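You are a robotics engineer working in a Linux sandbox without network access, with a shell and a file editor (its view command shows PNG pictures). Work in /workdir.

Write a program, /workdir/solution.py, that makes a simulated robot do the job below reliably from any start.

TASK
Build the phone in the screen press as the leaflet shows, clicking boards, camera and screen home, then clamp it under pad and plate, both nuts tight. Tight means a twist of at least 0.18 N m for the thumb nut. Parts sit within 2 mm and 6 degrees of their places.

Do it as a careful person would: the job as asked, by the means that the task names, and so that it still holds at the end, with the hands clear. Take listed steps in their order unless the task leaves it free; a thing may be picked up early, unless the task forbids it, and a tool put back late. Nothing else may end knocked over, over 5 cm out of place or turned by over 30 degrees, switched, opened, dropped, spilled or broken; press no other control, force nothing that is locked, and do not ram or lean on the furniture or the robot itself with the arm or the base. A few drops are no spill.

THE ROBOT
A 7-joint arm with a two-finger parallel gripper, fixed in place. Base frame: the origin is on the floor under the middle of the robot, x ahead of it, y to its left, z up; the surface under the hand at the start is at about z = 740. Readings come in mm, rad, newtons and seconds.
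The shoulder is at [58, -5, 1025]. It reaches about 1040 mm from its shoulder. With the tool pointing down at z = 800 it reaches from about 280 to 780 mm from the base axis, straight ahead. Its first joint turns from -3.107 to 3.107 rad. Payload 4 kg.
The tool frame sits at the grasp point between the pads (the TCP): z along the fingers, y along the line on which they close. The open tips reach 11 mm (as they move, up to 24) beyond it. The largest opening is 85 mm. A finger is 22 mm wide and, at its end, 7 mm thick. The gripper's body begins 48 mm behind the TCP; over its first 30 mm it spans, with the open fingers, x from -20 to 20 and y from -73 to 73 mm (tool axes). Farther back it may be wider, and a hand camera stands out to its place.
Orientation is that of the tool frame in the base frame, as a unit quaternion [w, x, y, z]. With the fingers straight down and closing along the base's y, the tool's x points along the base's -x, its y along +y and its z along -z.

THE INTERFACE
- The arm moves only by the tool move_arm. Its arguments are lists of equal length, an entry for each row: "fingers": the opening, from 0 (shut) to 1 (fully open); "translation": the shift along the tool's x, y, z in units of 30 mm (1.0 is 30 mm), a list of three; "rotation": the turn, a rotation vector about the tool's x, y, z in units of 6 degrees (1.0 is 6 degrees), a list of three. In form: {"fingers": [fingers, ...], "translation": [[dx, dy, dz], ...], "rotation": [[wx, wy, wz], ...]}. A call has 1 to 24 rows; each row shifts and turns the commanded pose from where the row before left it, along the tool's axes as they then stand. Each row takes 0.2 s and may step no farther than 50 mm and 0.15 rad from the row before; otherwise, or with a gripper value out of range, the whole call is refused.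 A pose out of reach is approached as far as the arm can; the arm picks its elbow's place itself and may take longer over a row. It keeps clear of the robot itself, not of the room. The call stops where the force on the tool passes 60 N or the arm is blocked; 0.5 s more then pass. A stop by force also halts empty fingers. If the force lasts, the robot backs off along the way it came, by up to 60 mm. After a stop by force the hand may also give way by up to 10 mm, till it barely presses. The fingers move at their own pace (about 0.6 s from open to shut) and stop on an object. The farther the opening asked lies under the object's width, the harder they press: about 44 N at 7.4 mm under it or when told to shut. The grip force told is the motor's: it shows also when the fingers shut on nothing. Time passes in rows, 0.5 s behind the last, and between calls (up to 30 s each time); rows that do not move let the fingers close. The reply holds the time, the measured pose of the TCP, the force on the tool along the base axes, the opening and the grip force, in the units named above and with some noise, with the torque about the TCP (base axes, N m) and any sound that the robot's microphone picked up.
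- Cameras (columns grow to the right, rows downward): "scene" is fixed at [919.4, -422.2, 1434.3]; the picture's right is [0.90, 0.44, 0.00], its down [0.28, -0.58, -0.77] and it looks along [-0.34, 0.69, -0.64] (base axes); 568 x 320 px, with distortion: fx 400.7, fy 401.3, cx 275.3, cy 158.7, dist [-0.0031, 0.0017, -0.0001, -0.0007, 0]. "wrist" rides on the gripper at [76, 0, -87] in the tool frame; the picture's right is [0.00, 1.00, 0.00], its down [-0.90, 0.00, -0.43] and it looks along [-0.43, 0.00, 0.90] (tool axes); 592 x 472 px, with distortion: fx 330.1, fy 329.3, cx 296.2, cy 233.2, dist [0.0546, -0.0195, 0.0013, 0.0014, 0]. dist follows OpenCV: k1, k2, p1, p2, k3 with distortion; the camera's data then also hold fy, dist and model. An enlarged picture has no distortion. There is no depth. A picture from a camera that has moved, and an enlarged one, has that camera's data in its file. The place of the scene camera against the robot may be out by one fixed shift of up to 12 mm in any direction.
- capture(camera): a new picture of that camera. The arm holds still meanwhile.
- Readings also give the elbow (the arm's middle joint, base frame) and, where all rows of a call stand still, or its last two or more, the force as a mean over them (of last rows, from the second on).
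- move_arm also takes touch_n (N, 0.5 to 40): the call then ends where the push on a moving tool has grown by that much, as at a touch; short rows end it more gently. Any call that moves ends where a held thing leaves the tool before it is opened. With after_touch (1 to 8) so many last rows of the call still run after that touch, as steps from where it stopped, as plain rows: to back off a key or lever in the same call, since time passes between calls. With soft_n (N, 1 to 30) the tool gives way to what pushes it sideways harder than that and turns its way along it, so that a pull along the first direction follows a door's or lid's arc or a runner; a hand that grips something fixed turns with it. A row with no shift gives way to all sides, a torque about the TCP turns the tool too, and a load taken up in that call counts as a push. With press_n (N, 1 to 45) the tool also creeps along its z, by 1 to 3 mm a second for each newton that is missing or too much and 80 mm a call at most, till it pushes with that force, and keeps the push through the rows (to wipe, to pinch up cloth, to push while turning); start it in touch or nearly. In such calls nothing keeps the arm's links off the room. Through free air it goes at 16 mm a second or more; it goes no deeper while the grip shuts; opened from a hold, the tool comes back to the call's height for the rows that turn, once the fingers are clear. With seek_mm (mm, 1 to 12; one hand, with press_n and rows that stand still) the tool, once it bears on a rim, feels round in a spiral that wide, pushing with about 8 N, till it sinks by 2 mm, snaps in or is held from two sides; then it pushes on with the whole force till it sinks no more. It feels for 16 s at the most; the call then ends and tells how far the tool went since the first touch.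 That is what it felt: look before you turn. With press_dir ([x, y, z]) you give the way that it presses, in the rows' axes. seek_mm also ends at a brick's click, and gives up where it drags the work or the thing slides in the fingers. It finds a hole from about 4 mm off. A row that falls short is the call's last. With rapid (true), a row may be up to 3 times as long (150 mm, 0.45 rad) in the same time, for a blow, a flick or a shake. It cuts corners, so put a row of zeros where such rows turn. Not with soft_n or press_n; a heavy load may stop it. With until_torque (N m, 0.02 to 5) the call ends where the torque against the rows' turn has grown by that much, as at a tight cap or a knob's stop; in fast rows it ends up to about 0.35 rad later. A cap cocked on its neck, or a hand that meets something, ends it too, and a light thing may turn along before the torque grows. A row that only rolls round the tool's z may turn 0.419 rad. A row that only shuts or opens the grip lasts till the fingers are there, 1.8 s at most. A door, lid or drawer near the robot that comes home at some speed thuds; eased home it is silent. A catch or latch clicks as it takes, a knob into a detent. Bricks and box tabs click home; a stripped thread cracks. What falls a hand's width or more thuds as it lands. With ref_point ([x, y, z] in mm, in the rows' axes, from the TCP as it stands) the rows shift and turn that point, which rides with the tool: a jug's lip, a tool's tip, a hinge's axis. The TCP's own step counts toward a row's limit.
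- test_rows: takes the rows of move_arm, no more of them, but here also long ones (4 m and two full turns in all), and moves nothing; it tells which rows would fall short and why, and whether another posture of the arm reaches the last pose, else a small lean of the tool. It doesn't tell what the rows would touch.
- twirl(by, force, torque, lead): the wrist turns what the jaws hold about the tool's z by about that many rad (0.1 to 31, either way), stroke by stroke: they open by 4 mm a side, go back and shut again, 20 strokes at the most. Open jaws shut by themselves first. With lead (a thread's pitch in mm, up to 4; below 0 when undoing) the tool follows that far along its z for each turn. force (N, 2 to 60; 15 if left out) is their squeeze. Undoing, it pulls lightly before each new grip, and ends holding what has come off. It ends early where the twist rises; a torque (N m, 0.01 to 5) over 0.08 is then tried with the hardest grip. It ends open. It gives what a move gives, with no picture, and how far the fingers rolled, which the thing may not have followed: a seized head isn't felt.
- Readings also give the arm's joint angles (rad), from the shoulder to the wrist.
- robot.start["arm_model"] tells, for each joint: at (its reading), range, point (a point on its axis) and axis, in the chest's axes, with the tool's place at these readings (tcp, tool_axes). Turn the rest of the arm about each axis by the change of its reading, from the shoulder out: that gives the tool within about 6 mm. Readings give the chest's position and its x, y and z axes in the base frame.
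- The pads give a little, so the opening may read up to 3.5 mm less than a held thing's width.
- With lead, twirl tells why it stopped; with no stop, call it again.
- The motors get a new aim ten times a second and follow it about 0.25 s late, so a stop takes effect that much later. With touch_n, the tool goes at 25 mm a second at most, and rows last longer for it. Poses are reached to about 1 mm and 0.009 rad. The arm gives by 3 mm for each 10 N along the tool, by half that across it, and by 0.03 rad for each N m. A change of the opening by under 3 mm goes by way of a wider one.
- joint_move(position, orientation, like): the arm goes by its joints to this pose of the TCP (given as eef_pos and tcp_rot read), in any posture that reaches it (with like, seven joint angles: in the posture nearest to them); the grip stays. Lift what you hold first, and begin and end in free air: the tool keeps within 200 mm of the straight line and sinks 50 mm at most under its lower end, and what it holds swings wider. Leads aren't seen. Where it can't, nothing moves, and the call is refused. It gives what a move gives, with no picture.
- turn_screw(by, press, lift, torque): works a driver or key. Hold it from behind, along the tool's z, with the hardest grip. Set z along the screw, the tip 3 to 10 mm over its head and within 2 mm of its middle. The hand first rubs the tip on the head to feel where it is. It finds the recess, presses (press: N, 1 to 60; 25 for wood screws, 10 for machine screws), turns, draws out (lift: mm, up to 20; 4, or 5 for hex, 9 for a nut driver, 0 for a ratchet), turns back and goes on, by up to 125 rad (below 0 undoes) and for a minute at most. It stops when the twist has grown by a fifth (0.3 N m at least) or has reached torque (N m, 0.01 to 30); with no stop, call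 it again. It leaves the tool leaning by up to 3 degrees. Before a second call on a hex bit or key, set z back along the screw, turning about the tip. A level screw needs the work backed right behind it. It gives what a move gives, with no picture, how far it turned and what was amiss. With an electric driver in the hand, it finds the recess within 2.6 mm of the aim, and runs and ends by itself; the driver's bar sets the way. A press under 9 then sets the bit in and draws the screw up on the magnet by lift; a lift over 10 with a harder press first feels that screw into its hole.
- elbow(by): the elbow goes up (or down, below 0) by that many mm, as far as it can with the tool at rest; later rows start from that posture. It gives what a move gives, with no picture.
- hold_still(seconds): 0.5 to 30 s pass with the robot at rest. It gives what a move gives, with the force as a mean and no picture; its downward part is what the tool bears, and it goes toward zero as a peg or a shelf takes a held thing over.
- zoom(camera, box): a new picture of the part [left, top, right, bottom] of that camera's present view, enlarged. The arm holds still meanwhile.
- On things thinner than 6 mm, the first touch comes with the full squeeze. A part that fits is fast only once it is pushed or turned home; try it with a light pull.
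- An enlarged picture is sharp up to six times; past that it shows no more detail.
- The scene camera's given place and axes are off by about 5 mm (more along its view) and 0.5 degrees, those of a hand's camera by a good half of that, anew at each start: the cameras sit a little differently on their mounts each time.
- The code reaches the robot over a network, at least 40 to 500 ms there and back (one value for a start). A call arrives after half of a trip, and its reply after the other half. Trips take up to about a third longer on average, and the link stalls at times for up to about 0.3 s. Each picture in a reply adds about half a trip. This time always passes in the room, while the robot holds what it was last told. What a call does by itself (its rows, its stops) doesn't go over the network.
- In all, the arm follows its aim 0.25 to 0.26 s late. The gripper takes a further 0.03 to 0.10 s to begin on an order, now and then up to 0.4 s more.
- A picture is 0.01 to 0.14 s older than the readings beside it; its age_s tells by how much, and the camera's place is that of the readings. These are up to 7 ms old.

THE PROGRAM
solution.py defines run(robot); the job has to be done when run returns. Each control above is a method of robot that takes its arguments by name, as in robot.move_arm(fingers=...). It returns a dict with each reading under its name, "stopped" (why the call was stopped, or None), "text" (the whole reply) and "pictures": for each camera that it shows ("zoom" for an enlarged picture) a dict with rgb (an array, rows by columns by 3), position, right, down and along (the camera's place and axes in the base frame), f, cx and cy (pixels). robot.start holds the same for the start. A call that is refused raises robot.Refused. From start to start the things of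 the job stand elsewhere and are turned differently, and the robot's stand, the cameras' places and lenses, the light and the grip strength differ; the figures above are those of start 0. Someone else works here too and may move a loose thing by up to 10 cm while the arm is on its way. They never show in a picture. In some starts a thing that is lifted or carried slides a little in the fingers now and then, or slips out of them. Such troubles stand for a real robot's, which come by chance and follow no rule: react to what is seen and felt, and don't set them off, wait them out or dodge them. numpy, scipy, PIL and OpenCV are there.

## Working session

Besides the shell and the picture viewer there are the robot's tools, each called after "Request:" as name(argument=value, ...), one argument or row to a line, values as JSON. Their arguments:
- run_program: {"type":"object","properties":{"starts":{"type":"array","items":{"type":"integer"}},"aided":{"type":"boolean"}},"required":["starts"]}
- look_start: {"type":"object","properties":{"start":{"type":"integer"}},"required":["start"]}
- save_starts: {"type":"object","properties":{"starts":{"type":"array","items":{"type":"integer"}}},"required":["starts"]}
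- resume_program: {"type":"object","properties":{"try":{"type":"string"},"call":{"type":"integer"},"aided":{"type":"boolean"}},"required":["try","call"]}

Start 0 reads:
time: 0.0
eef_pos: [540.2, 59.8, 992.4]
tcp_rot: [0.0, 0.0, 1.0, 0.0]
contact_force: [-0.2, -0.4, 0.0]
wrist_torque: [0.0, 0.01, -0.03]
finger_gap: 85.6
finger_force: 0.1
joint angles: [-0.414, 0.634, -0.946, 1.415, 0.515, 1.353, 2.592]
elbow: [282.8, -106.0, 1369.0]
chest position: [0.2, -0.0, 1024.8]
chest axes: [[1.0, 0.0, 0.0], [0.0, 1.0, 0.0], [0.0, 0.0, 1.0]]
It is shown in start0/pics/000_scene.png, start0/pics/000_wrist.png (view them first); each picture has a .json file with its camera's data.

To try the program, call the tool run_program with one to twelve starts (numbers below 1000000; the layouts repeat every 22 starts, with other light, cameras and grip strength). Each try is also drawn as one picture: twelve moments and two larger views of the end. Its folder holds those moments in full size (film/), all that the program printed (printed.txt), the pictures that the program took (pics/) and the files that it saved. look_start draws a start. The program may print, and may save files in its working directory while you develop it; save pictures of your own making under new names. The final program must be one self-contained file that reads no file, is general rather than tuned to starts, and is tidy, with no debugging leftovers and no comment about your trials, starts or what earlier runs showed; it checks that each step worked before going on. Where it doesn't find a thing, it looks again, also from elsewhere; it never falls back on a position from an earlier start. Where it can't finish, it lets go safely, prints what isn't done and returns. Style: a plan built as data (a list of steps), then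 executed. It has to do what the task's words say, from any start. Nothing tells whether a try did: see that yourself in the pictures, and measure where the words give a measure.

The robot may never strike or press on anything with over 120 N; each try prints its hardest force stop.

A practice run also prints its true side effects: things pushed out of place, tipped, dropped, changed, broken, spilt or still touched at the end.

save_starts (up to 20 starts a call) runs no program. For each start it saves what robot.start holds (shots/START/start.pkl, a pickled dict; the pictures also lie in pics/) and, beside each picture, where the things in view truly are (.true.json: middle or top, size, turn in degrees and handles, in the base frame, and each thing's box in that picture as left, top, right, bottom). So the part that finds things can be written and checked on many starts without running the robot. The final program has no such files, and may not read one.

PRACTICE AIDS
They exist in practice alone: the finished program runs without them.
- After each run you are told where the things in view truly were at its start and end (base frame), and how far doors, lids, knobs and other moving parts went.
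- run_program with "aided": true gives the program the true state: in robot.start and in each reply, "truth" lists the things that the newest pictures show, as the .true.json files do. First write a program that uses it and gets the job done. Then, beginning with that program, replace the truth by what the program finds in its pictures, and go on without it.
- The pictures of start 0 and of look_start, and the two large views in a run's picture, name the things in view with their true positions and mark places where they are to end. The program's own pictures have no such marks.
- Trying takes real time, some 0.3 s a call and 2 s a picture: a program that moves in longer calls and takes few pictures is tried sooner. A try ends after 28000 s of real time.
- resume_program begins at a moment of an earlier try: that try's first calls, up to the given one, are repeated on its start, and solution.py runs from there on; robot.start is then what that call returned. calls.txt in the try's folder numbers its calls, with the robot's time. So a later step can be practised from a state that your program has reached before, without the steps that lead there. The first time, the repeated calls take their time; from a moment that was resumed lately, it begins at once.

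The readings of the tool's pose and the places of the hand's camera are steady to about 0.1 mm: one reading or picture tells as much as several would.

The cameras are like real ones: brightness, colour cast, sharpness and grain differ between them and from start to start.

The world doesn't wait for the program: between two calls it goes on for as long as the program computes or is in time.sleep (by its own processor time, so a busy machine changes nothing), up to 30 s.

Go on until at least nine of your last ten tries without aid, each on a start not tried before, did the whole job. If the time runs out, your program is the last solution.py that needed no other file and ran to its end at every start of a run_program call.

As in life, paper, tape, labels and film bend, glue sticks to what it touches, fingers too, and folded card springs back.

```bash
cd /workdir; ls -laR . | head -50; cat start0/pics/*.json; nproc; free -g; python3 -V
```

```text
.:
total 16
drwxr-xr-x  4 agent agent 4096 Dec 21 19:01 .
drwxr-xr-x 22 root  root  4096 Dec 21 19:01 ..
drwxr-xr-x  2 agent agent 4096 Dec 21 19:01 pics
drwxr-xr-x  3 agent agent 4096 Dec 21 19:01 start0

./pics:
total 8
drwxr-xr-x 2 agent agent 4096 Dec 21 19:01 .
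drwxr-xr-x 4 agent agent 4096 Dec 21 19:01 ..

./start0:
total 12
drwxr-xr-x 3 agent agent 4096 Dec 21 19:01 .
drwxr-xr-x 4 agent agent 4096 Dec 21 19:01 ..
drwxr-xr-x 2 agent agent 4096 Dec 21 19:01 pics

./start0/pics:
total 628
drwxr-xr-x 2 agent agent   4096 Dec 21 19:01 .
drwxr-xr-x 3 agent agent   4096 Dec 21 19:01 ..
-rw-r--r-- 1 agent agent    275 Jan  1  1970 000_scene.json
-rw-r--r-- 1 agent agent 264044 Jan  1  1970 000_scene.png
-rw-r--r-- 1 agent agent    270 Jan  1  1970 000_wrist.json
-rw-r--r-- 1 agent agent 359956 Jan  1  1970 000_wrist.png
{"position": [919.4, -422.2, 1434.3], "right": [0.8972, 0.4417, 0.0], "down": [0.2837, -0.5763, -0.7664], "along": [-0.3385, 0.6876, -0.6424], "f": 400.7, "cx": 275.3, "cy": 158.7, "fy": 401.3, "dist": [-0.0031, 0.0017, -0.0001, -0.0007, 0], "model": "radial", "age_s": 0.12}{"position": [463.5, 59.5, 1079.2], "right": [-0.0007, 1.0, 0.0003], "down": [0.9027, 0.0005, 0.4302], "along": [0.4302, 0.0006, -0.9027], "f": 330.1, "cx": 296.2, "cy": 233.2, "fy": 329.3, "dist": [0.0546, -0.0195, 0.0013, 0.0014, 0], "model": "radial", "age_s": 0.043}2
               total        used        free      shared  buff/cache   available
Mem:               3           0           3           0           0           3
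Swap:              0           0           0
Python 3.13.15
```

View /workdir/start0/pics/000_scene.png

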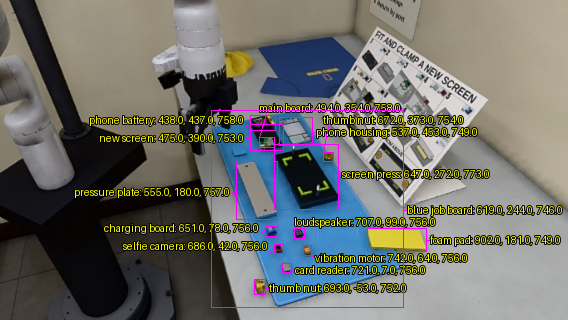

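View /workdir/start0/pics/000_wrist.png

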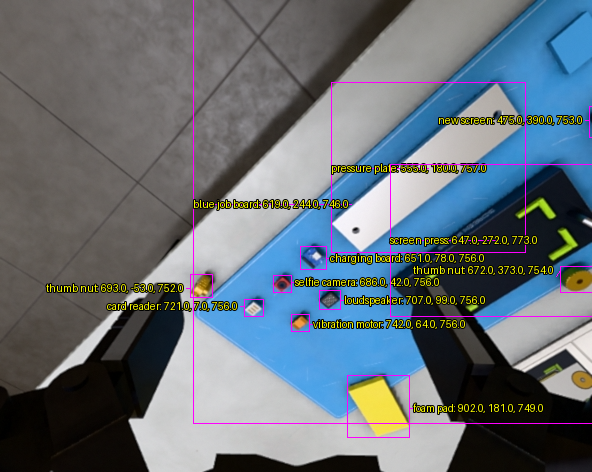

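Request:
save_starts(
  starts=[0,1,2,3,4,5,6,7,8,9],
)

```text
shots/0: start.pkl, pics/000_scene.true.json, pics/000_wrist.true.json
shots/1: start.pkl, pics/000_scene.true.json, pics/000_wrist.true.json
shots/2: start.pkl, pics/000_scene.true.json, pics/000_wrist.true.json
shots/3: start.pkl, pics/000_scene.true.json, pics/000_wrist.true.json
shots/4: start.pkl, pics/000_scene.true.json, pics/000_wrist.true.json
shots/5: start.pkl, pics/000_scene.true.json, pics/000_wrist.true.json
shots/6: start.pkl, pics/000_scene.true.json, pics/000_wrist.true.json
shots/7: start.pkl, pics/000_scene.true.json, pics/000_wrist.true.json
shots/8: start.pkl, pics/000_scene.true.json, pics/000_wrist.true.json
shots/9: start.pkl, pics/000_scene.true.json, pics/000_wrist.true.json
```

Request:
look_start(
  start=1,
)

```text
time: 0.0
eef_pos: [475.7, 30.5, 1072.3]
tcp_rot: [0.0, 0.0, 1.0, 0.0]
contact_force: [-0.1, -0.6, 0.1]
wrist_torque: [0.01, -0.01, 0.0]
finger_gap: 85.4
finger_force: 0.1
joint angles: [-0.607, 0.421, -1.028, 1.45, 0.358, 1.47, 2.724]
elbow: [193.3, -103.2, 1413.0]
chest position: [0.1, 0.1, 1024.8]
chest axes: [[1.0, 0.0, 0.0], [0.0, 1.0, 0.0], [0.0, 0.0, 1.0]]
pictures: runs/002_start1/pics/000_scene.png, runs/002_start1/pics/000_wrist.png
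```

```bash
cd /workdir; ls -R shots/0 runs; cat shots/0/pics/000_scene.true.json; echo; python3 -c "
import pickle
s=pickle.load(open('shots/0/start.pkl','rb'))
for k,v in s.items():
    if k!='pictures': print(k, v)
for k,v in s['pictures'].items():
    print(k,{a:(b if a!='rgb' else b.shape) for a,b in v.items()})
"; pip list 2>/dev/null
```

```text
runs:
002_start1

runs/002_start1:
pics

runs/002_start1/pics:
000_scene.json
000_scene.png
000_wrist.json
000_wrist.png

shots/0:
pics
start.pkl

shots/0/pics:
000_scene.json
000_scene.png
000_scene.true.json
000_wrist.json
000_wrist.png
000_wrist.true.json
{"time_s": 0.0, "things": [{"name": "phone housing", "centre": [537.0, 453.0, 749.0], "size": [128.0, 60.0, 5.0], "yaw": -45.0, "tilt": 0, "foot_top_z": [746.0, 751.0], "box": [279, 117, 312, 145]}, {"name": "card reader", "centre": [721.0, 7.0, 756.0], "size": [17.0, 14.0, 5.0], "yaw": -45.0, "tilt": 0, "foot_top_z": [753.0, 758.0], "box": [282, 263, 291, 272]}, {"name": "loudspeaker", "centre": [707.0, 99.0, 756.0], "size": [19.0, 16.0, 5.0], "yaw": -45.0, "tilt": 0, "foot_top_z": [753.0, 758.0], "box": [294, 228, 304, 238]}, {"name": "vibration motor", "centre": [742.0, 64.0, 756.0], "size": [19.0, 12.0, 5.0], "yaw": -45.0, "tilt": 0, "foot_top_z": [753.0, 758.0], "box": [303, 245, 311, 255]}, {"name": "phone battery", "centre": [438.0, 437.0, 758.0], "size": [60.0, 55.0, 5.0], "yaw": 47.0, "tilt": 0, "foot_top_z": [756.0, 761.0], "box": [250, 115, 275, 130]}, {"name": "foam pad", "centre": [902.0, 181.0, 749.0], "size": [118.0, 52.0, 8.0], "yaw": 26.0, "tilt": 4, "foot_top_z": [740.0, 758.0], "box": [367, 228, 426, 251]}, {"name": "pressure plate", "centre": [555.0, 180.0, 757.0], "size": [190.0, 48.0, 8.0], "yaw": -45.0, "tilt": 0, "foot_top_z": [753.0, 761.0],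 "box": [236, 161, 277, 219]}, {"name": "main board", "centre": [494.0, 354.0, 758.0], "size": [35.0, 39.0, 5.0], "yaw": 127.0, "tilt": 0, "foot_top_z": [756.0, 761.0], "box": [259, 137, 274, 147]}, {"name": "charging board", "centre": [651.0, 78.0, 756.0], "size": [19.0, 22.0, 5.0], "yaw": -45.0, "tilt": 0, "foot_top_z": [753.0, 758.0], "box": [265, 226, 277, 236]}, {"name": "selfie camera", "centre": [686.0, 42.0, 756.0], "size": [16.0, 14.0, 5.0], "yaw": -45.0, "tilt": 0, "foot_top_z": [753.0, 758.0], "box": [274, 244, 283, 253]}, {"name": "new screen", "centre": [475.0, 390.0, 753.0], "size": [128.0, 60.0, 5.0], "yaw": -45.0, "tilt": 0, "foot_top_z": [751.0, 756.0], "box": [250, 124, 283, 150]}, {"name": "thumb nut", "centre": [693.0, -53.0, 752.0], "size": [27.0, 27.0, 16.0], "yaw": 141.0, "tilt": 90, "foot_top_z": [735.0, 770.0], "box": [254, 279, 265, 294]}, {"name": "thumb nut", "centre": [672.0, 373.0, 754.0], "size": [27.0, 27.0, 16.0], "yaw": -174.0, "tilt": 0, "foot_top_z": [746.0, 762.0], "box": [323, 152, 333, 161]}, {"name": "blue job board", "centre": [619.0, 244.0, 746.0], "size": [620.0, 280.0, 13.0], "yaw": -45.0, "tilt": 0, "foot_top_z": [740.0, 753.0], "box": [211, 110, 403, 307]}, {"name": "screen press", "centre": [647.0, 272.0, 773.0], "size": [196.0, 96.0, 54.0], "yaw": -45.0, "tilt": 0, "foot_top_z": [746.0, 800.0], "box": [274, 144, 338, 209]}]}
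stopped None
text time: 0.0
eef_pos: [540.2, 59.8, 992.4]
tcp_rot: [0.0, 0.0, 1.0, 0.0]
contact_force: [-0.2, -0.4, 0.0]
wrist_torque: [0.0, 0.01, -0.03]
finger_gap: 85.6
finger_force: 0.1
joint angles: [-0.414, 0.634, -0.946, 1.415, 0.515, 1.353, 2.592]
elbow: [282.8, -106.0, 1369.0]
chest position: [0.2, -0.0, 1024.8]
chest axes: [[1.0, 0.0, 0.0], [0.0, 1.0, 0.0], [0.0, 0.0, 1.0]]
time 0.0
eef_pos [540.2, 59.8, 992.4]
tcp_rot [0.0, 0.0, 1.0, 0.0]
contact_force [-0.2, -0.4, 0.0]
wrist_torque [0.0, 0.01, -0.03]
finger_gap 85.6
finger_force 0.1
joint angles [-0.414, 0.634, -0.946, 1.415, 0.515, 1.353, 2.592]
elbow [282.8, -106.0, 1369.0]
chest position [0.2, -0.0, 1024.8]
chest axes [[1.0, 0.0, 0.0], [0.0, 1.0, 0.0], [0.0, 0.0, 1.0]]
arm_model {'at': [-0.41417, 0.63303, -0.94632, 1.41529, 0.514, 1.35211, 2.59234], 'range': [[-3.05433, 3.05433], [-2.19911, 2.19911], [-3.05433, 3.05433], [0.03491, 2.53073], [-3.05433, 3.05433], [-2.04204, 2.04204], [-3.05433, 3.05433]], 'point': [[60.0, 0.0, -128.4], [57.8, -4.9, 0.0], [169.2, -60.8, 169.6], [280.8, -105.8, 342.3], [452.1, 5.5, 300.1], [540.2, 59.6, 277.2], [540.1, 59.7, 109.7]], 'axis': [[0.0, 0.0, 1.0], [0.4024, 0.9155, 0.0], [-0.5416, 0.238, -0.8062], [-0.3635, 0.7984, 0.48], [-0.8327, -0.5095, 0.2169], [-0.5219, 0.853, 0.0], [-0.0001, 0.0, 1.0]], 'slides': [False, False, False, False, False, False, False], 'tcp': [540.1, 59.7, -32.3], 'tool_axes': [[-1.0, 0.0001, -0.0001], [0.0001, 1.0, 0.0], [0.0001, 0.0, -1.0]]}
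scene {'position': array([ 919.4, -422.2, 1434.3]), 'right': array([0.8972, 0.4417, 0.    ]), 'down': array([ 0.2837, -0.5763, -0.7664]), 'along': array([-0.3385,  0.6876, -0.6424]), 'f': 400.7, 'cx': 275.3, 'cy': 158.7, 'fy': 401.3, 'dist': array([-0.0031,  0.0017, -0.0001, -0.0007,  0.    ]), 'model': 'radial', 'age_s': 0.12, 'rgb': (320, 568, 3)}
wrist {'position': array([ 463.5,   59.5, 1079.2]), 'right': array([-7.e-04,  1.e+00,  3.e-04]), 'down': array([9.027e-01, 5.000e-04, 4.302e-01]), 'along': array([ 4.302e-01,  6.000e-04, -9.027e-01]), 'f': 330.1, 'cx': 296.2, 'cy': 233.2, 'fy': 329.3, 'dist': array([ 0.0546, -0.0195,  0.0013,  0.0014,  0.    ]), 'model': 'radial', 'age_s': 0.043, 'rgb': (472, 592, 3)}
```

View /workdir/runs/002_start1/pics/000_scene.png

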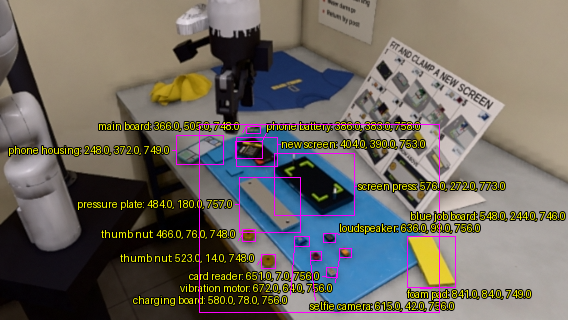

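```bash
cd /workdir; cat > solution.py <<'EOF'
import numpy as np
def run(robot):
    robot.zoom(camera="scene", box=[345,20,495,200])
    robot.zoom(camera="scene", box=[360,25,455,100])
    robot.zoom(camera="scene", box=[400,50,495,125])
    robot.zoom(camera="scene", box=[345,70,440,145])
    robot.zoom(camera="scene", box=[375,120,470,195])
    robot.zoom(camera="scene", box=[230,105,340,175])
    r=robot.zoom(camera="scene", box=[230,140,345,225])
    print(r["text"]); print({k:(v if k!='rgb' else v.shape) for k,v in r["pictures"]["zoom"].items()})
    r=robot.zoom(camera="scene", box=[240,215,335,300])
    print(r.keys())
EOF
python3 - <<'EOF'
import json
for s in range(10):
    t=json.load(open(f'/workdir/shots/{s}/pics/000_scene.true.json'))['things']
    print('---',s)
    for x in sorted(t,key=lambda x:x['name']): print('  ',x['name'],x['centre'],x['size'],x['yaw'],x['tilt'],x['foot_top_z'])
EOF
```

```text
--- 0
   blue job board [619.0, 244.0, 746.0] [620.0, 280.0, 13.0] -45.0 0 [740.0, 753.0]
   card reader [721.0, 7.0, 756.0] [17.0, 14.0, 5.0] -45.0 0 [753.0, 758.0]
   charging board [651.0, 78.0, 756.0] [19.0, 22.0, 5.0] -45.0 0 [753.0, 758.0]
   foam pad [902.0, 181.0, 749.0] [118.0, 52.0, 8.0] 26.0 4 [740.0, 758.0]
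   loudspeaker [707.0, 99.0, 756.0] [19.0, 16.0, 5.0] -45.0 0 [753.0, 758.0]
   main board [494.0, 354.0, 758.0] [35.0, 39.0, 5.0] 127.0 0 [756.0, 761.0]
   new screen [475.0, 390.0, 753.0] [128.0, 60.0, 5.0] -45.0 0 [751.0, 756.0]
   phone battery [438.0, 437.0, 758.0] [60.0, 55.0, 5.0] 47.0 0 [756.0, 761.0]
   phone housing [537.0, 453.0, 749.0] [128.0, 60.0, 5.0] -45.0 0 [746.0, 751.0]
   pressure plate [555.0, 180.0, 757.0] [190.0, 48.0, 8.0] -45.0 0 [753.0, 761.0]
   screen press [647.0, 272.0, 773.0] [196.0, 96.0, 54.0] -45.0 0 [746.0, 800.0]
   selfie camera [686.0, 42.0, 756.0] [16.0, 14.0, 5.0] -45.0 0 [753.0, 758.0]
   thumb nut [693.0, -53.0, 752.0] [27.0, 27.0, 16.0] 141.0 90 [735.0, 770.0]
   thumb nut [672.0, 373.0, 754.0] [27.0, 27.0, 16.0] -174.0 0 [746.0, 762.0]
   vibration motor [742.0, 64.0, 756.0] [19.0, 12.0, 5.0] -45.0 0 [753.0, 758.0]
--- 1
   blue job board [548.0, 244.0, 746.0] [620.0, 280.0, 13.0] -45.0 0 [740.0, 753.0]
   card reader [651.0, 7.0, 756.0] [17.0, 14.0, 5.0] -45.0 0 [753.0, 758.0]
   charging board [580.0, 78.0, 756.0] [19.0, 22.0, 5.0] -45.0 0 [753.0, 758.0]
   foam pad [841.0, 84.0, 749.0] [118.0, 52.0, 8.0] -72.0 5 [740.0, 758.0]
   loudspeaker [636.0, 99.0, 756.0] [19.0, 16.0, 5.0] -45.0 0 [753.0, 758.0]
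   main board [366.0, 505.0, 748.0] [35.0, 39.0, 5.0] 7.0 12 [740.0, 756.0]
   new screen [404.0, 390.0, 753.0] [128.0, 60.0, 5.0] -45.0 0 [751.0, 756.0]
   phone battery [386.0, 383.0, 758.0] [60.0, 55.0, 5.0] 82.0 0 [756.0, 761.0]
   phone housing [248.0, 372.0, 749.0] [128.0, 60.0, 5.0] -119.0 0 [746.0, 751.0]
   pressure plate [484.0, 180.0, 757.0] [190.0, 48.0, 8.0] -45.0 0 [753.0, 761.0]
   screen press [576.0, 272.0, 773.0] [196.0, 96.0, 54.0] -45.0 0 [746.0, 800.0]
   selfie camera [615.0, 42.0, 756.0] [16.0, 14.0, 5.0] -45.0 0 [753.0, 758.0]
   thumb nut [523.0, 14.0, 748.0] [27.0, 27.0, 16.0] 129.0 0 [740.0, 756.0]
   thumb nut [466.0, 76.0, 748.0] [27.0, 27.0, 16.0] 127.0 0 [740.0, 756.0]
   vibration motor [672.0, 64.0, 756.0] [19.0, 12.0, 5.0] -45.0 0 [753.0, 758.0]
--- 2
   card reader [651.0, 7.0, 756.0] [17.0, 14.0, 5.0] -45.0 0 [753.0, 758.0]
   charging board [580.0, 78.0, 756.0] [19.0, 22.0, 5.0] -45.0 0 [753.0, 758.0]
   foam pad [854.0, 124.0, 750.0] [118.0, 52.0, 8.0] 1.0 0 [746.0, 754.0]
   loudspeaker [636.0, 99.0, 756.0] [19.0, 16.0, 5.0] -45.0 0 [753.0, 758.0]
   main board [447.0, 358.0, 758.0] [35.0, 39.0, 5.0] -164.0 0 [756.0, 761.0]
   new screen [404.0, 390.0, 753.0] [128.0, 60.0, 5.0] -45.0 0 [751.0, 756.0]
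   phone battery [392.0, 468.0, 756.0] [60.0, 55.0, 5.0] -115.0 11 [746.0, 767.0]
   phone housing [467.0, 453.0, 749.0] [128.0, 60.0, 5.0] -45.0 0 [746.0, 751.0]
   pressure plate [484.0, 180.0, 757.0] [190.0, 48.0, 8.0] -45.0 0 [753.0, 761.0]
   selfie camera [615.0, 42.0, 756.0] [16.0, 14.0, 5.0] -45.0 0 [753.0, 758.0]
   thumb nut [598.0, 7.0, 754.0] [27.0, 27.0, 16.0] -149.0 0 [746.0, 762.0]
   thumb nut [678.0, 320.0, 752.0] [27.0, 27.0, 16.0] -14.0 50 [732.0, 771.0]
   vibration motor [672.0, 64.0, 756.0] [19.0, 12.0, 5.0] -45.0 0 [753.0, 758.0]
--- 3
   card reader [651.0, 7.0, 756.0] [17.0, 14.0, 5.0] -45.0 0 [753.0, 758.0]
   charging board [580.0, 78.0, 756.0] [19.0, 22.0, 5.0] -45.0 0 [753.0, 758.0]
   foam pad [747.0, 184.0, 750.0] [118.0, 52.0, 8.0] 111.0 0 [746.0, 754.0]
   loudspeaker [636.0, 99.0, 756.0] [19.0, 16.0, 5.0] -45.0 0 [753.0, 758.0]
   main board [309.0, 270.0, 747.0] [35.0, 39.0, 5.0] 163.0 10 [740.0, 754.0]
   new screen [404.0, 390.0, 753.0] [128.0, 60.0, 5.0] -45.0 0 [751.0, 756.0]
   phone battery [407.0, 428.0, 758.0] [60.0, 55.0, 5.0] 169.0 0 [756.0, 761.0]
   phone housing [467.0, 453.0, 749.0] [128.0, 60.0, 5.0] -45.0 0 [746.0, 751.0]
   pressure plate [484.0, 180.0, 757.0] [190.0, 48.0, 8.0] -45.0 0 [753.0, 761.0]
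   selfie camera [615.0, 42.0, 756.0] [16.0, 14.0, 5.0] -45.0 0 [753.0, 758.0]
   thumb nut [414.0, 128.0, 748.0] [27.0, 27.0, 16.0] -112.0 0 [740.0, 756.0]
   thumb nut [612.0, -63.0, 748.0] [27.0, 27.0, 16.0] -162.0 0 [740.0, 756.0]
   vibration motor [672.0, 64.0, 756.0] [19.0, 12.0, 5.0] -45.0 0 [753.0, 758.0]
--- 4
   blue job board [548.0, 315.0, 746.0] [620.0, 280.0, 13.0] -45.0 0 [740.0, 753.0]
   card reader [651.0, 78.0, 756.0] [17.0, 14.0, 5.0] -45.0 0 [753.0, 758.0]
   charging board [580.0, 148.0, 756.0] [19.0, 22.0, 5.0] -45.0 0 [753.0, 758.0]
   foam pad [849.0, 203.0, 750.0] [118.0, 52.0, 8.0] -123.0 0 [746.0, 754.0]
   loudspeaker [636.0, 170.0, 756.0] [19.0, 16.0, 5.0] -45.0 0 [753.0, 758.0]
   main board [210.0, 491.0, 743.0] [35.0, 39.0, 5.0] -43.0 0 [740.0, 745.0]
   new screen [404.0, 461.0, 753.0] [128.0, 60.0, 5.0] -45.0 0 [751.0, 756.0]
   phone battery [351.0, 329.0, 751.0] [60.0, 55.0, 5.0] -15.0 12 [740.0, 762.0]
   phone housing [467.0, 523.0, 749.0] [128.0, 60.0, 5.0] -45.0 0 [746.0, 751.0]
   pressure plate [484.0, 251.0, 757.0] [190.0, 48.0, 8.0] -45.0 0 [753.0, 761.0]
   screen press [576.0, 343.0, 773.0] [196.0, 96.0, 54.0] -45.0 0 [746.0, 800.0]
   selfie camera [615.0, 113.0, 756.0] [16.0, 14.0, 5.0] -45.0 0 [753.0, 758.0]
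   thumb nut [651.0, 215.0, 754.0] [27.0, 27.0, 16.0] -88.0 0 [746.0, 762.0]
   thumb nut [780.0, 293.0, 751.0] [27.0, 27.0, 16.0] -167.0 48 [732.0, 770.0]
   vibration motor [672.0, 134.0, 756.0] [19.0, 12.0, 5.0] -45.0 0 [753.0, 758.0]
--- 5
   blue job board [548.0, 385.0, 746.0] [620.0, 280.0, 13.0] -45.0 0 [740.0, 753.0]
   card reader [651.0, 149.0, 756.0] [17.0, 14.0, 5.0] -45.0 0 [753.0, 758.0]
   charging board [580.0, 219.0, 756.0] [19.0, 22.0, 5.0] -45.0 0 [753.0, 758.0]
   foam pad [813.0, 204.0, 749.0] [118.0, 52.0, 8.0] -141.0 9 [740.0, 758.0]
   loudspeaker [636.0, 240.0, 756.0] [19.0, 16.0, 5.0] -45.0 0 [753.0, 758.0]
   main board [685.0, 309.0, 749.0] [35.0, 39.0, 5.0] -53.0 0 [746.0, 751.0]
   new screen [404.0, 532.0, 753.0] [128.0, 60.0, 5.0] -45.0 0 [751.0, 756.0]
   phone battery [425.0, 549.0, 758.0] [60.0, 55.0, 5.0] -61.0 0 [756.0, 761.0]
   phone housing [254.0, 563.0, 746.0] [128.0, 60.0, 5.0] 40.0 6 [740.0, 752.0]
   pressure plate [484.0, 322.0, 757.0] [190.0, 48.0, 8.0] -45.0 0 [753.0, 761.0]
   screen leaflet [711.0, 635.0, 873.0] [420.0, 193.0, 265.0] -43.0 0 [740.0, 1005.0]
   screen press [576.0, 414.0, 773.0] [196.0, 96.0, 54.0] -45.0 0 [746.0, 800.0]
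   selfie camera [615.0, 184.0, 756.0] [16.0, 14.0, 5.0] -45.0 0 [753.0, 758.0]
   thumb nut [853.0, 345.0, 748.0] [27.0, 27.0, 16.0] -103.0 0 [740.0, 756.0]
   thumb nut [717.0, 346.0, 754.0] [27.0, 27.0, 16.0] 46.0 0 [746.0, 762.0]
   vibration motor [672.0, 205.0, 756.0] [19.0, 12.0, 5.0] -45.0 0 [753.0, 758.0]
--- 6
   card reader [686.0, 113.0, 756.0] [17.0, 14.0, 5.0] -45.0 0 [753.0, 758.0]
   charging board [615.0, 184.0, 756.0] [19.0, 22.0, 5.0] -45.0 0 [753.0, 758.0]
   foam pad [854.0, 256.0, 750.0] [118.0, 52.0, 8.0] -137.0 0 [746.0, 754.0]
   loudspeaker [672.0, 205.0, 756.0] [19.0, 16.0, 5.0] -45.0 0 [753.0, 758.0]
   main board [490.0, 612.0, 754.0] [35.0, 39.0, 5.0] -74.0 0 [751.0, 756.0]
   new screen [440.0, 496.0, 753.0] [128.0, 60.0, 5.0] -45.0 0 [751.0, 756.0]
   phone battery [356.0, 349.0, 746.0] [60.0, 55.0, 5.0] 109.0 6 [740.0, 753.0]
   phone housing [502.0, 559.0, 749.0] [128.0, 60.0, 5.0] -45.0 0 [746.0, 751.0]
   pressure plate [520.0, 286.0, 757.0] [190.0, 48.0, 8.0] -45.0 0 [753.0, 761.0]
   selfie camera [651.0, 148.0, 756.0] [16.0, 14.0, 5.0] -45.0 0 [753.0, 758.0]
   thumb nut [709.0, 17.0, 752.0] [27.0, 27.0, 16.0] -166.0 90 [735.0, 770.0]
   thumb nut [672.0, 455.0, 754.0] [27.0, 27.0, 16.0] 1.0 0 [746.0, 762.0]
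   vibration motor [707.0, 170.0, 756.0] [19.0, 12.0, 5.0] -45.0 0 [753.0, 758.0]
--- 7
   blue job board [477.0, 385.0, 746.0] [620.0, 280.0, 13.0] -45.0 0 [740.0, 753.0]
   card reader [580.0, 148.0, 756.0] [17.0, 14.0, 5.0] -45.0 0 [753.0, 758.0]
   charging board [509.0, 219.0, 756.0] [19.0, 22.0, 5.0] -45.0 0 [753.0, 758.0]
   foam pad [562.0, 64.0, 744.0] [118.0, 52.0, 8.0] 138.0 0 [740.0, 748.0]
   loudspeaker [566.0, 240.0, 756.0] [19.0, 16.0, 5.0] -45.0 0 [753.0, 758.0]
   main board [447.0, 580.0, 754.0] [35.0, 39.0, 5.0] 22.0 0 [751.0, 756.0]
   new screen [334.0, 532.0, 753.0] [128.0, 60.0, 5.0] -45.0 0 [751.0, 756.0]
   phone battery [374.0, 262.0, 746.0] [60.0, 55.0, 5.0] 48.0 7 [740.0, 752.0]
   phone housing [396.0, 594.0, 749.0] [128.0, 60.0, 5.0] -45.0 0 [746.0, 751.0]
   pressure plate [414.0, 322.0, 757.0] [190.0, 48.0, 8.0] -45.0 0 [753.0, 761.0]
   screen press [506.0, 414.0, 773.0] [196.0, 96.0, 54.0] -45.0 0 [746.0, 800.0]
   selfie camera [544.0, 184.0, 756.0] [16.0, 14.0, 5.0] -45.0 0 [753.0, 758.0]
   thumb nut [564.0, 494.0, 754.0] [27.0, 27.0, 16.0] 113.0 0 [746.0, 762.0]
   thumb nut [707.0, 142.0, 748.0] [27.0, 27.0, 16.0] -94.0 0 [740.0, 756.0]
   vibration motor [601.0, 205.0, 756.0] [19.0, 12.0, 5.0] -45.0 0 [753.0, 758.0]
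--- 8
   blue job board [513.0, 350.0, 746.0] [620.0, 280.0, 13.0] -45.0 0 [740.0, 753.0]
   card reader [615.0, 113.0, 756.0] [17.0, 14.0, 5.0] -45.0 0 [753.0, 758.0]
   charging board [544.0, 184.0, 756.0] [19.0, 22.0, 5.0] -45.0 0 [753.0, 758.0]
   foam pad [697.0, 280.0, 750.0] [118.0, 52.0, 8.0] 83.0 0 [746.0, 754.0]
   loudspeaker [601.0, 205.0, 756.0] [19.0, 16.0, 5.0] -45.0 0 [753.0, 758.0]
   main board [364.0, 420.0, 753.0] [35.0, 39.0, 5.0] -59.0 10 [746.0, 759.0]
   new screen [370.0, 496.0, 753.0] [128.0, 60.0, 5.0] -45.0 0 [751.0, 756.0]
   phone battery [273.0, 545.0, 749.0] [60.0, 55.0, 5.0] -66.0 0 [746.0, 751.0]
   phone housing [248.0, 370.0, 743.0] [128.0, 60.0, 5.0] -44.0 0 [740.0, 745.0]
   pressure plate [449.0, 286.0, 757.0] [190.0, 48.0, 8.0] -45.0 0 [753.0, 761.0]
   screen press [541.0, 378.0, 773.0] [196.0, 96.0, 54.0] -45.0 0 [746.0, 800.0]
   selfie camera [580.0, 148.0, 756.0] [16.0, 14.0, 5.0] -45.0 0 [753.0, 758.0]
   thumb nut [814.0, 306.0, 748.0] [27.0, 27.0, 16.0] -99.0 0 [740.0, 756.0]
   thumb nut [481.0, 137.0, 748.0] [27.0, 27.0, 16.0] -174.0 0 [740.0, 756.0]
   vibration motor [636.0, 170.0, 756.0] [19.0, 12.0, 5.0] -45.0 0 [753.0, 758.0]
--- 9
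   card reader [686.0, -28.0, 756.0] [17.0, 14.0, 5.0] -45.0 0 [753.0, 758.0]
   charging board [615.0, 42.0, 756.0] [19.0, 22.0, 5.0] -45.0 0 [753.0, 758.0]
   foam pad [806.0, 120.0, 750.0] [118.0, 52.0, 8.0] -45.0 0 [746.0, 754.0]
   loudspeaker [672.0, 64.0, 756.0] [19.0, 16.0, 5.0] -45.0 0 [753.0, 758.0]
   main board [481.0, 401.0, 753.0] [35.0, 39.0, 5.0] 57.0 8 [748.0, 759.0]
   new screen [440.0, 355.0, 753.0] [128.0, 60.0, 5.0] -45.0 0 [751.0, 756.0]
   phone battery [342.0, 392.0, 749.0] [60.0, 55.0, 5.0] 8.0 0 [746.0, 751.0]
   phone housing [502.0, 417.0, 749.0] [128.0, 60.0, 5.0] -45.0 0 [746.0, 751.0]
   pressure plate [520.0, 145.0, 757.0] [190.0, 48.0, 8.0] -45.0 0 [753.0, 761.0]
   selfie camera [651.0, 7.0, 756.0] [16.0, 14.0, 5.0] -45.0 0 [753.0, 758.0]
   thumb nut [871.0, 49.0, 751.0] [27.0, 27.0, 16.0] 56.0 51 [732.0, 770.0]
   thumb nut [822.0, -56.0, 748.0] [27.0, 27.0, 16.0] 166.0 0 [740.0, 756.0]
   vibration motor [707.0, 28.0, 756.0] [19.0, 12.0, 5.0] -45.0 0 [753.0, 758.0]
```

Request:
run_program(
  starts=[0],
  aided=true,
)

```text
start 0: the program ran to its end; ended at 5 s after 8 calls; force stops 0; side effects: none; picture: runs/003_start0/film.png
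truly, at the start (base frame, mm): phone housing middle [537.0, 453.0, 749.0], turned -45.0 degrees; card reader middle [721.0, 7.0, 756.0], turned -45.0 degrees; loudspeaker middle [707.0, 99.0, 756.0], turned -45.0 degrees; vibration motor middle [742.0, 64.0, 756.0], turned -45.0 degrees; phone battery middle [438.0, 437.0, 758.0], turned 47.0 degrees; foam pad middle [902.0, 181.0, 749.0], turned 26.0 degrees; pressure plate middle [555.0, 180.0, 757.0], turned -45.0 degrees; main board middle [494.0, 354.0, 758.0], turned 127.0 degrees; charging board middle [651.0, 78.0, 756.0], turned -45.0 degrees; selfie camera middle [686.0, 42.0, 756.0], turned -45.0 degrees; new screen middle [475.0, 390.0, 753.0], turned -45.0 degrees; thumb nut middle [693.0, -53.0, 752.0], turned 141.0 degrees; thumb nut middle [672.0, 373.0, 754.0], turned -174.0 degrees; blue job board middle [619.0, 244.0, 746.0], turned -45.0 degrees; screen press middle [647.0, 272.0, 773.0], turned -45.0 degrees
truly, at the end (base frame, mm): phone housing middle [537.0, 453.0, 749.0], turned -45.0 degrees; card reader middle [721.0, 7.0, 756.0], turned -45.0 degrees; loudspeaker middle [707.0, 99.0, 756.0], turned -45.0 degrees; vibration motor middle [742.0, 64.0, 756.0], turned -45.0 degrees; phone battery middle [438.0, 437.0, 758.0], turned 47.0 degrees; foam pad middle [902.0, 181.0, 749.0], turned 26.0 degrees; pressure plate middle [555.0, 180.0, 757.0], turned -45.0 degrees; main board middle [494.0, 354.0, 758.0], turned 127.0 degrees; charging board middle [651.0, 78.0, 756.0], turned -45.0 degrees; selfie camera middle [686.0, 42.0, 756.0], turned -45.0 degrees; new screen middle [475.0, 390.0, 753.0], turned -45.0 degrees; thumb nut middle [693.0, -53.0, 752.0], turned 141.0 degrees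; thumb nut middle [672.0, 373.0, 754.0], turned -174.0 degrees; blue job board middle [619.0, 244.0, 746.0], turned -45.0 degrees; screen press middle [647.0, 272.0, 773.0], turned -45.0 degrees
3.75 times; it has an f, cx and cy of its own
{'position': array([ 919.4, -422.2, 1434.3]), 'right': array([0.8972, 0.4417, 0.    ]), 'down': array([ 0.2837, -0.5763, -0.7664]), 'along': array([-0.3385,  0.6876, -0.6424]), 'f': 1504.6, 'cx': 238.0, 'cy': 70.2, 'age_s': 0.077, 'rgb': (319, 568, 3)}
dict_keys(['stopped', 'text', '3.75 times; it has an f, cx and cy of its own', 'truth', 'pictures'])
```

```bash
cd /workdir; ls -R runs/003_start0; cat runs/003_start0/calls.txt; cat runs/003_start0/printed.txt
```

```text
runs/003_start0:
calls.txt
film
film.png
pics
printed.txt
solution.py

runs/003_start0/film:
00_0s.png
01_0s.png
02_0s.png
03_0s.png
04_0s.png
05_0s.png
06_5s.png
07_5s.png
08_5s.png
09_5s.png
10_5s.png
11_5s.png

runs/003_start0/pics:
000_scene.json
000_scene.png
000_wrist.json
000_wrist.png
001_zoom.json
001_zoom.png
002_zoom.json
002_zoom.png
003_zoom.json
003_zoom.png
004_zoom.json
004_zoom.png
005_zoom.json
005_zoom.png
006_zoom.json
006_zoom.png
007_zoom.json
007_zoom.png
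008_zoom.json
008_zoom.png
1 0.3 s zoom
2 0.9 s zoom
3 1.6 s zoom
4 2.3 s zoom
5 3.0 s zoom
6 3.6 s zoom
7 4.3 s zoom
8 5.0 s zoom
3.75 times; it has an f, cx and cy of its own
{'position': array([ 919.4, -422.2, 1434.3]), 'right': array([0.8972, 0.4417, 0.    ]), 'down': array([ 0.2837, -0.5763, -0.7664]), 'along': array([-0.3385,  0.6876, -0.6424]), 'f': 1504.6, 'cx': 238.0, 'cy': 70.2, 'age_s': 0.077, 'rgb': (319, 568, 3)}
dict_keys(['stopped', 'text', '3.75 times; it has an f, cx and cy of its own', 'truth', 'pictures'])
```

View /workdir/runs/003_start0/film.png

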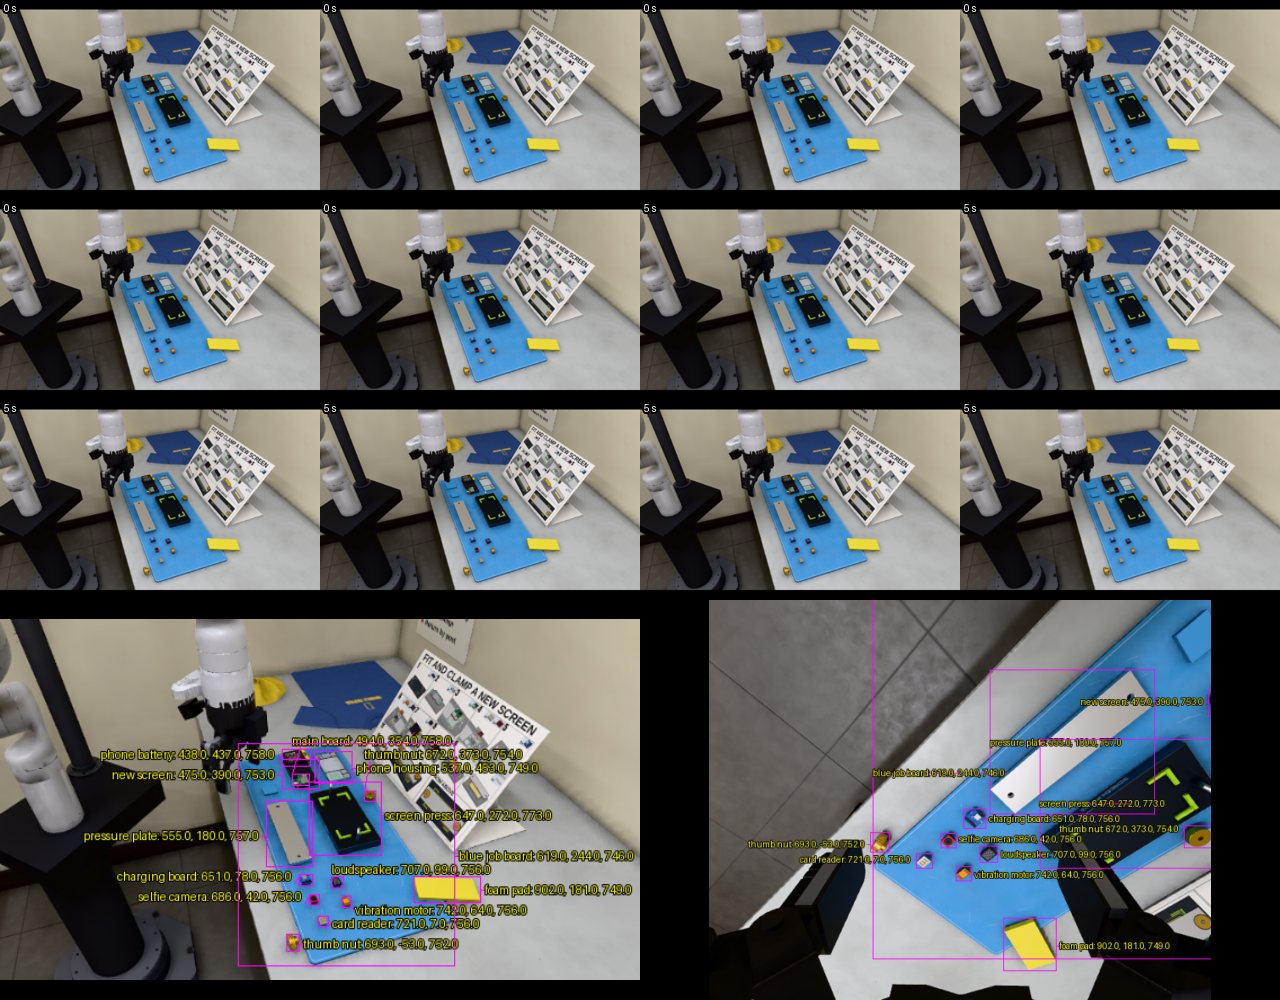

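```bash
cd /workdir; cat > montage.py <<'EOF'
import sys
from PIL import Image
out=sys.argv[1]; cols=int(sys.argv[2]); sc=float(sys.argv[3]); fs=sys.argv[4:]
ims=[Image.open(f).convert('RGB') for f in fs]
ims=[i.resize((int(i.width*sc),int(i.height*sc)),Image.LANCZOS) for i in ims]
w=max(i.width for i in ims);h=max(i.height for i in ims)
rows=(len(ims)+cols-1)//cols
m=Image.new('RGB',(w*cols,h*rows))
for k,i in enumerate(ims): m.paste(i,((k%cols)*w,(k//cols)*h))
m.save(out)
EOF
mkdir -p v; python3 montage.py v/a.png 2 1.4 runs/003_start0/pics/00[1-8]_zoom.png
```

```text
(no output)
```

View /workdir/v/a.png

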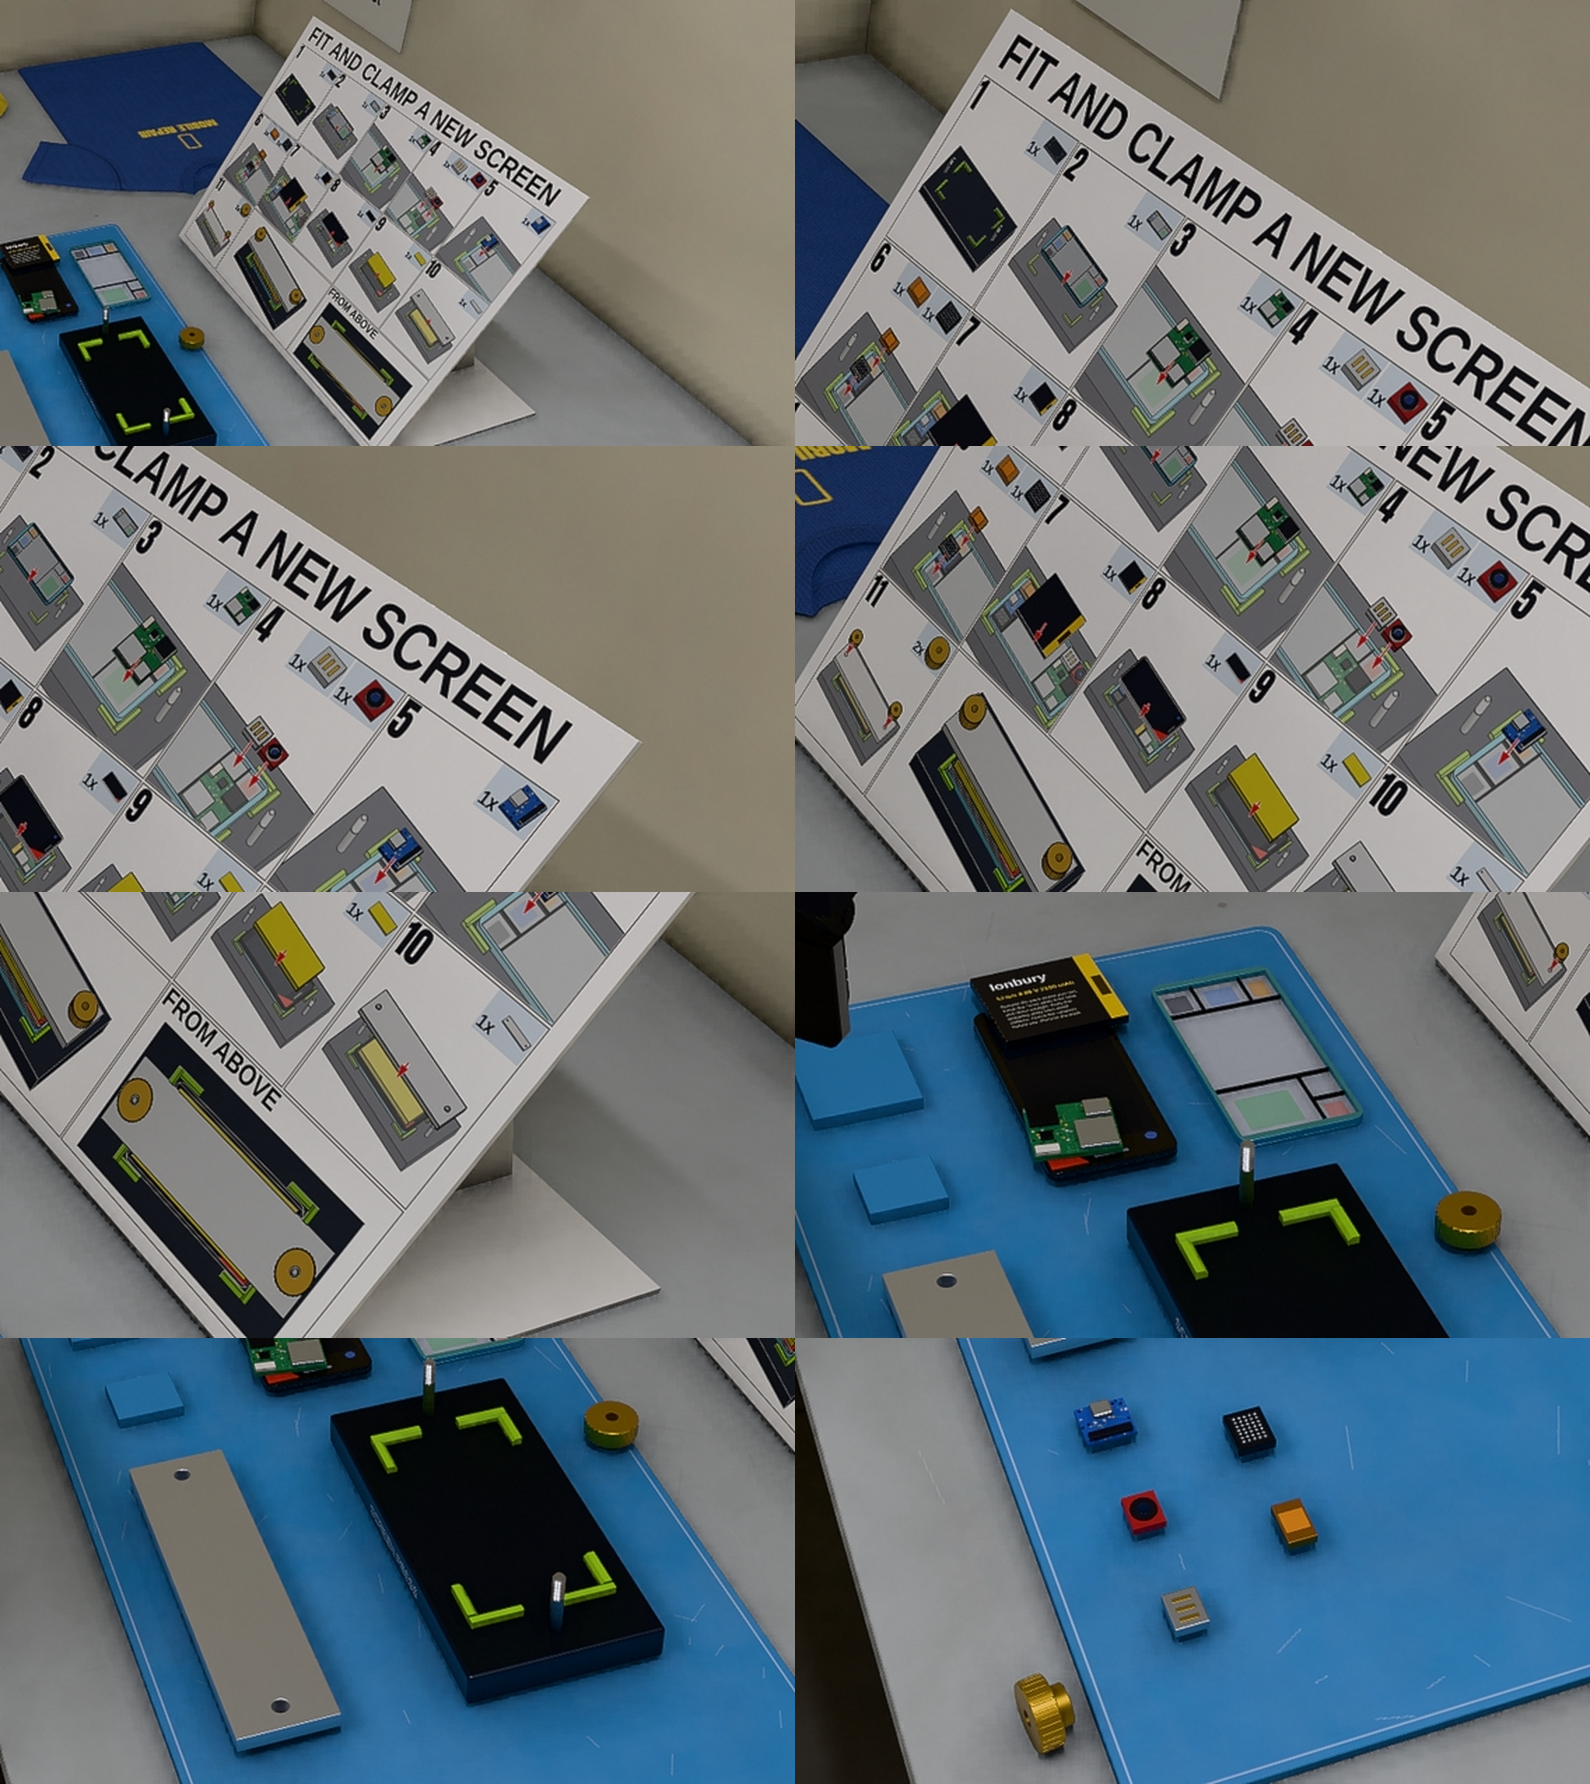

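```bash
cd /workdir; cat > base_explore.py <<'EOF'
import numpy as np, time, pickle, math
from scipy.spatial.transform import Rotation as Rot
def quat2R(q): return Rot.from_quat([q[1],q[2],q[3],q[0]]).as_matrix()
def R2quat(R):
    q=Rot.from_matrix(R).as_quat(); return [float(q[3]),float(q[0]),float(q[1]),float(q[2])]
def Rz(d): return Rot.from_euler('z',d,degrees=True).as_matrix()
def Ry(d): return Rot.from_euler('y',d,degrees=True).as_matrix()
def Rx(d): return Rot.from_euler('x',d,degrees=True).as_matrix()
DOWN=np.diag([-1.,1,-1])
def down(yaw): return Rz(yaw)@DOWN
class Arm:
    def __init__(s,robot):
        s.r=robot; s.take(robot.start); s.g=1.0
    def take(s,o):
        s.o=o
        if 'eef_pos' in o:
            s.p=np.array(o['eef_pos'],float); s.R=quat2R(o['tcp_rot'])
        return o
    def go(s,p,R=None,g=None,step=45,astep=0.14,hold=0,**kw):
        p=np.array(p,float); R=s.R if R is None else R
        if g is not None: s.g=g
        rv=Rot.from_matrix(s.R.T@R).as_rotvec(); d=p-s.p
        n=max(1,int(math.ceil(max(np.linalg.norm(d)/step,np.linalg.norm(rv)/astep))))
        T=[];W=[];Rc=s.R.copy()
        for i in range(n):
            T.append((Rc.T@d/n/30).tolist());W.append((np.degrees(rv/n)/6).tolist());Rc=Rc@Rot.from_rotvec(rv/n).as_matrix()
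        for i in range(hold): T.append([0,0,0]);W.append([0,0,0])
        for i in range(0,len(T),24):
            o=s.take(s.r.move_arm(fingers=[s.g]*len(T[i:i+24]),translation=T[i:i+24],rotation=W[i:i+24],**kw))
            if o['stopped']: break
        print('go',p.round(1),'err',(s.p-p).round(2),np.degrees(Rot.from_matrix(s.R@R.T).as_rotvec()).round(2),o['stopped'],list(o.get('pictures',{})),o['time'],'q',o['joint angles'])
        return o
EOF
cat base_explore.py > solution.py; cat >> solution.py <<'EOF'
def run(robot):
    a=Arm(robot); log=[]
    def cap():
        o=robot.capture(camera='wrist'); log.append(o); return o
    def zoom(b):
        o=robot.zoom(camera='wrist',box=b); log.append(o); return o
    T={t['name']:t for t in robot.start['truth']}
    print(robot.start['truth'])
    def view(c,h,yaw):
        R=down(yaw)@Ry(25.5)
        p=np.array(c)+[0,0,h]-R@np.array([76,0,-87])
        o=a.go(p,R,hold=1); a.go(p,R)
        return o
    o=view([647,272,760],330,45); print(o['text']); print(cap()['text'])
    zoom([148,118,444,354])
    view([537,453,750],220,45); cap(); zoom([176,137,416,329])
    view([475,390,750],220,45); cap(); zoom([176,137,416,329])
    view([695,55,750],220,45); cap(); zoom([176,137,416,329])
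    view([555,180,750],300,45); cap(); zoom([148,118,444,354])
    # leaflet
    c=np.array([782,493,873.])
    n=np.array([-0.707*0.83,-0.707*0.83,0.56])
    cam=c+n*400
    al=-n; ri=np.array([-0.707,0.707,0]); dn=np.cross(al,ri)
    Rc=np.array([ri,dn,al]).T
    Ct=np.array([[0,1,0],[-0.9027,0,-0.4302],[-0.4302,0,0.9027]]).T
    R=Rot.from_matrix(Rc@Ct.T).as_matrix()
    p=cam-R@np.array([76,0,-87])
    print(p,R)
    a.go(a.p+[0,0,60]); a.go(p,R); cap()
    for r in range(3):
        for k in range(4):
            zoom([110+k*90,110+r*80,110+k*90+110,110+r*80+88])
    pickle.dump(log,open('log.pkl','wb'))
EOF
```

```text
(no output)
```

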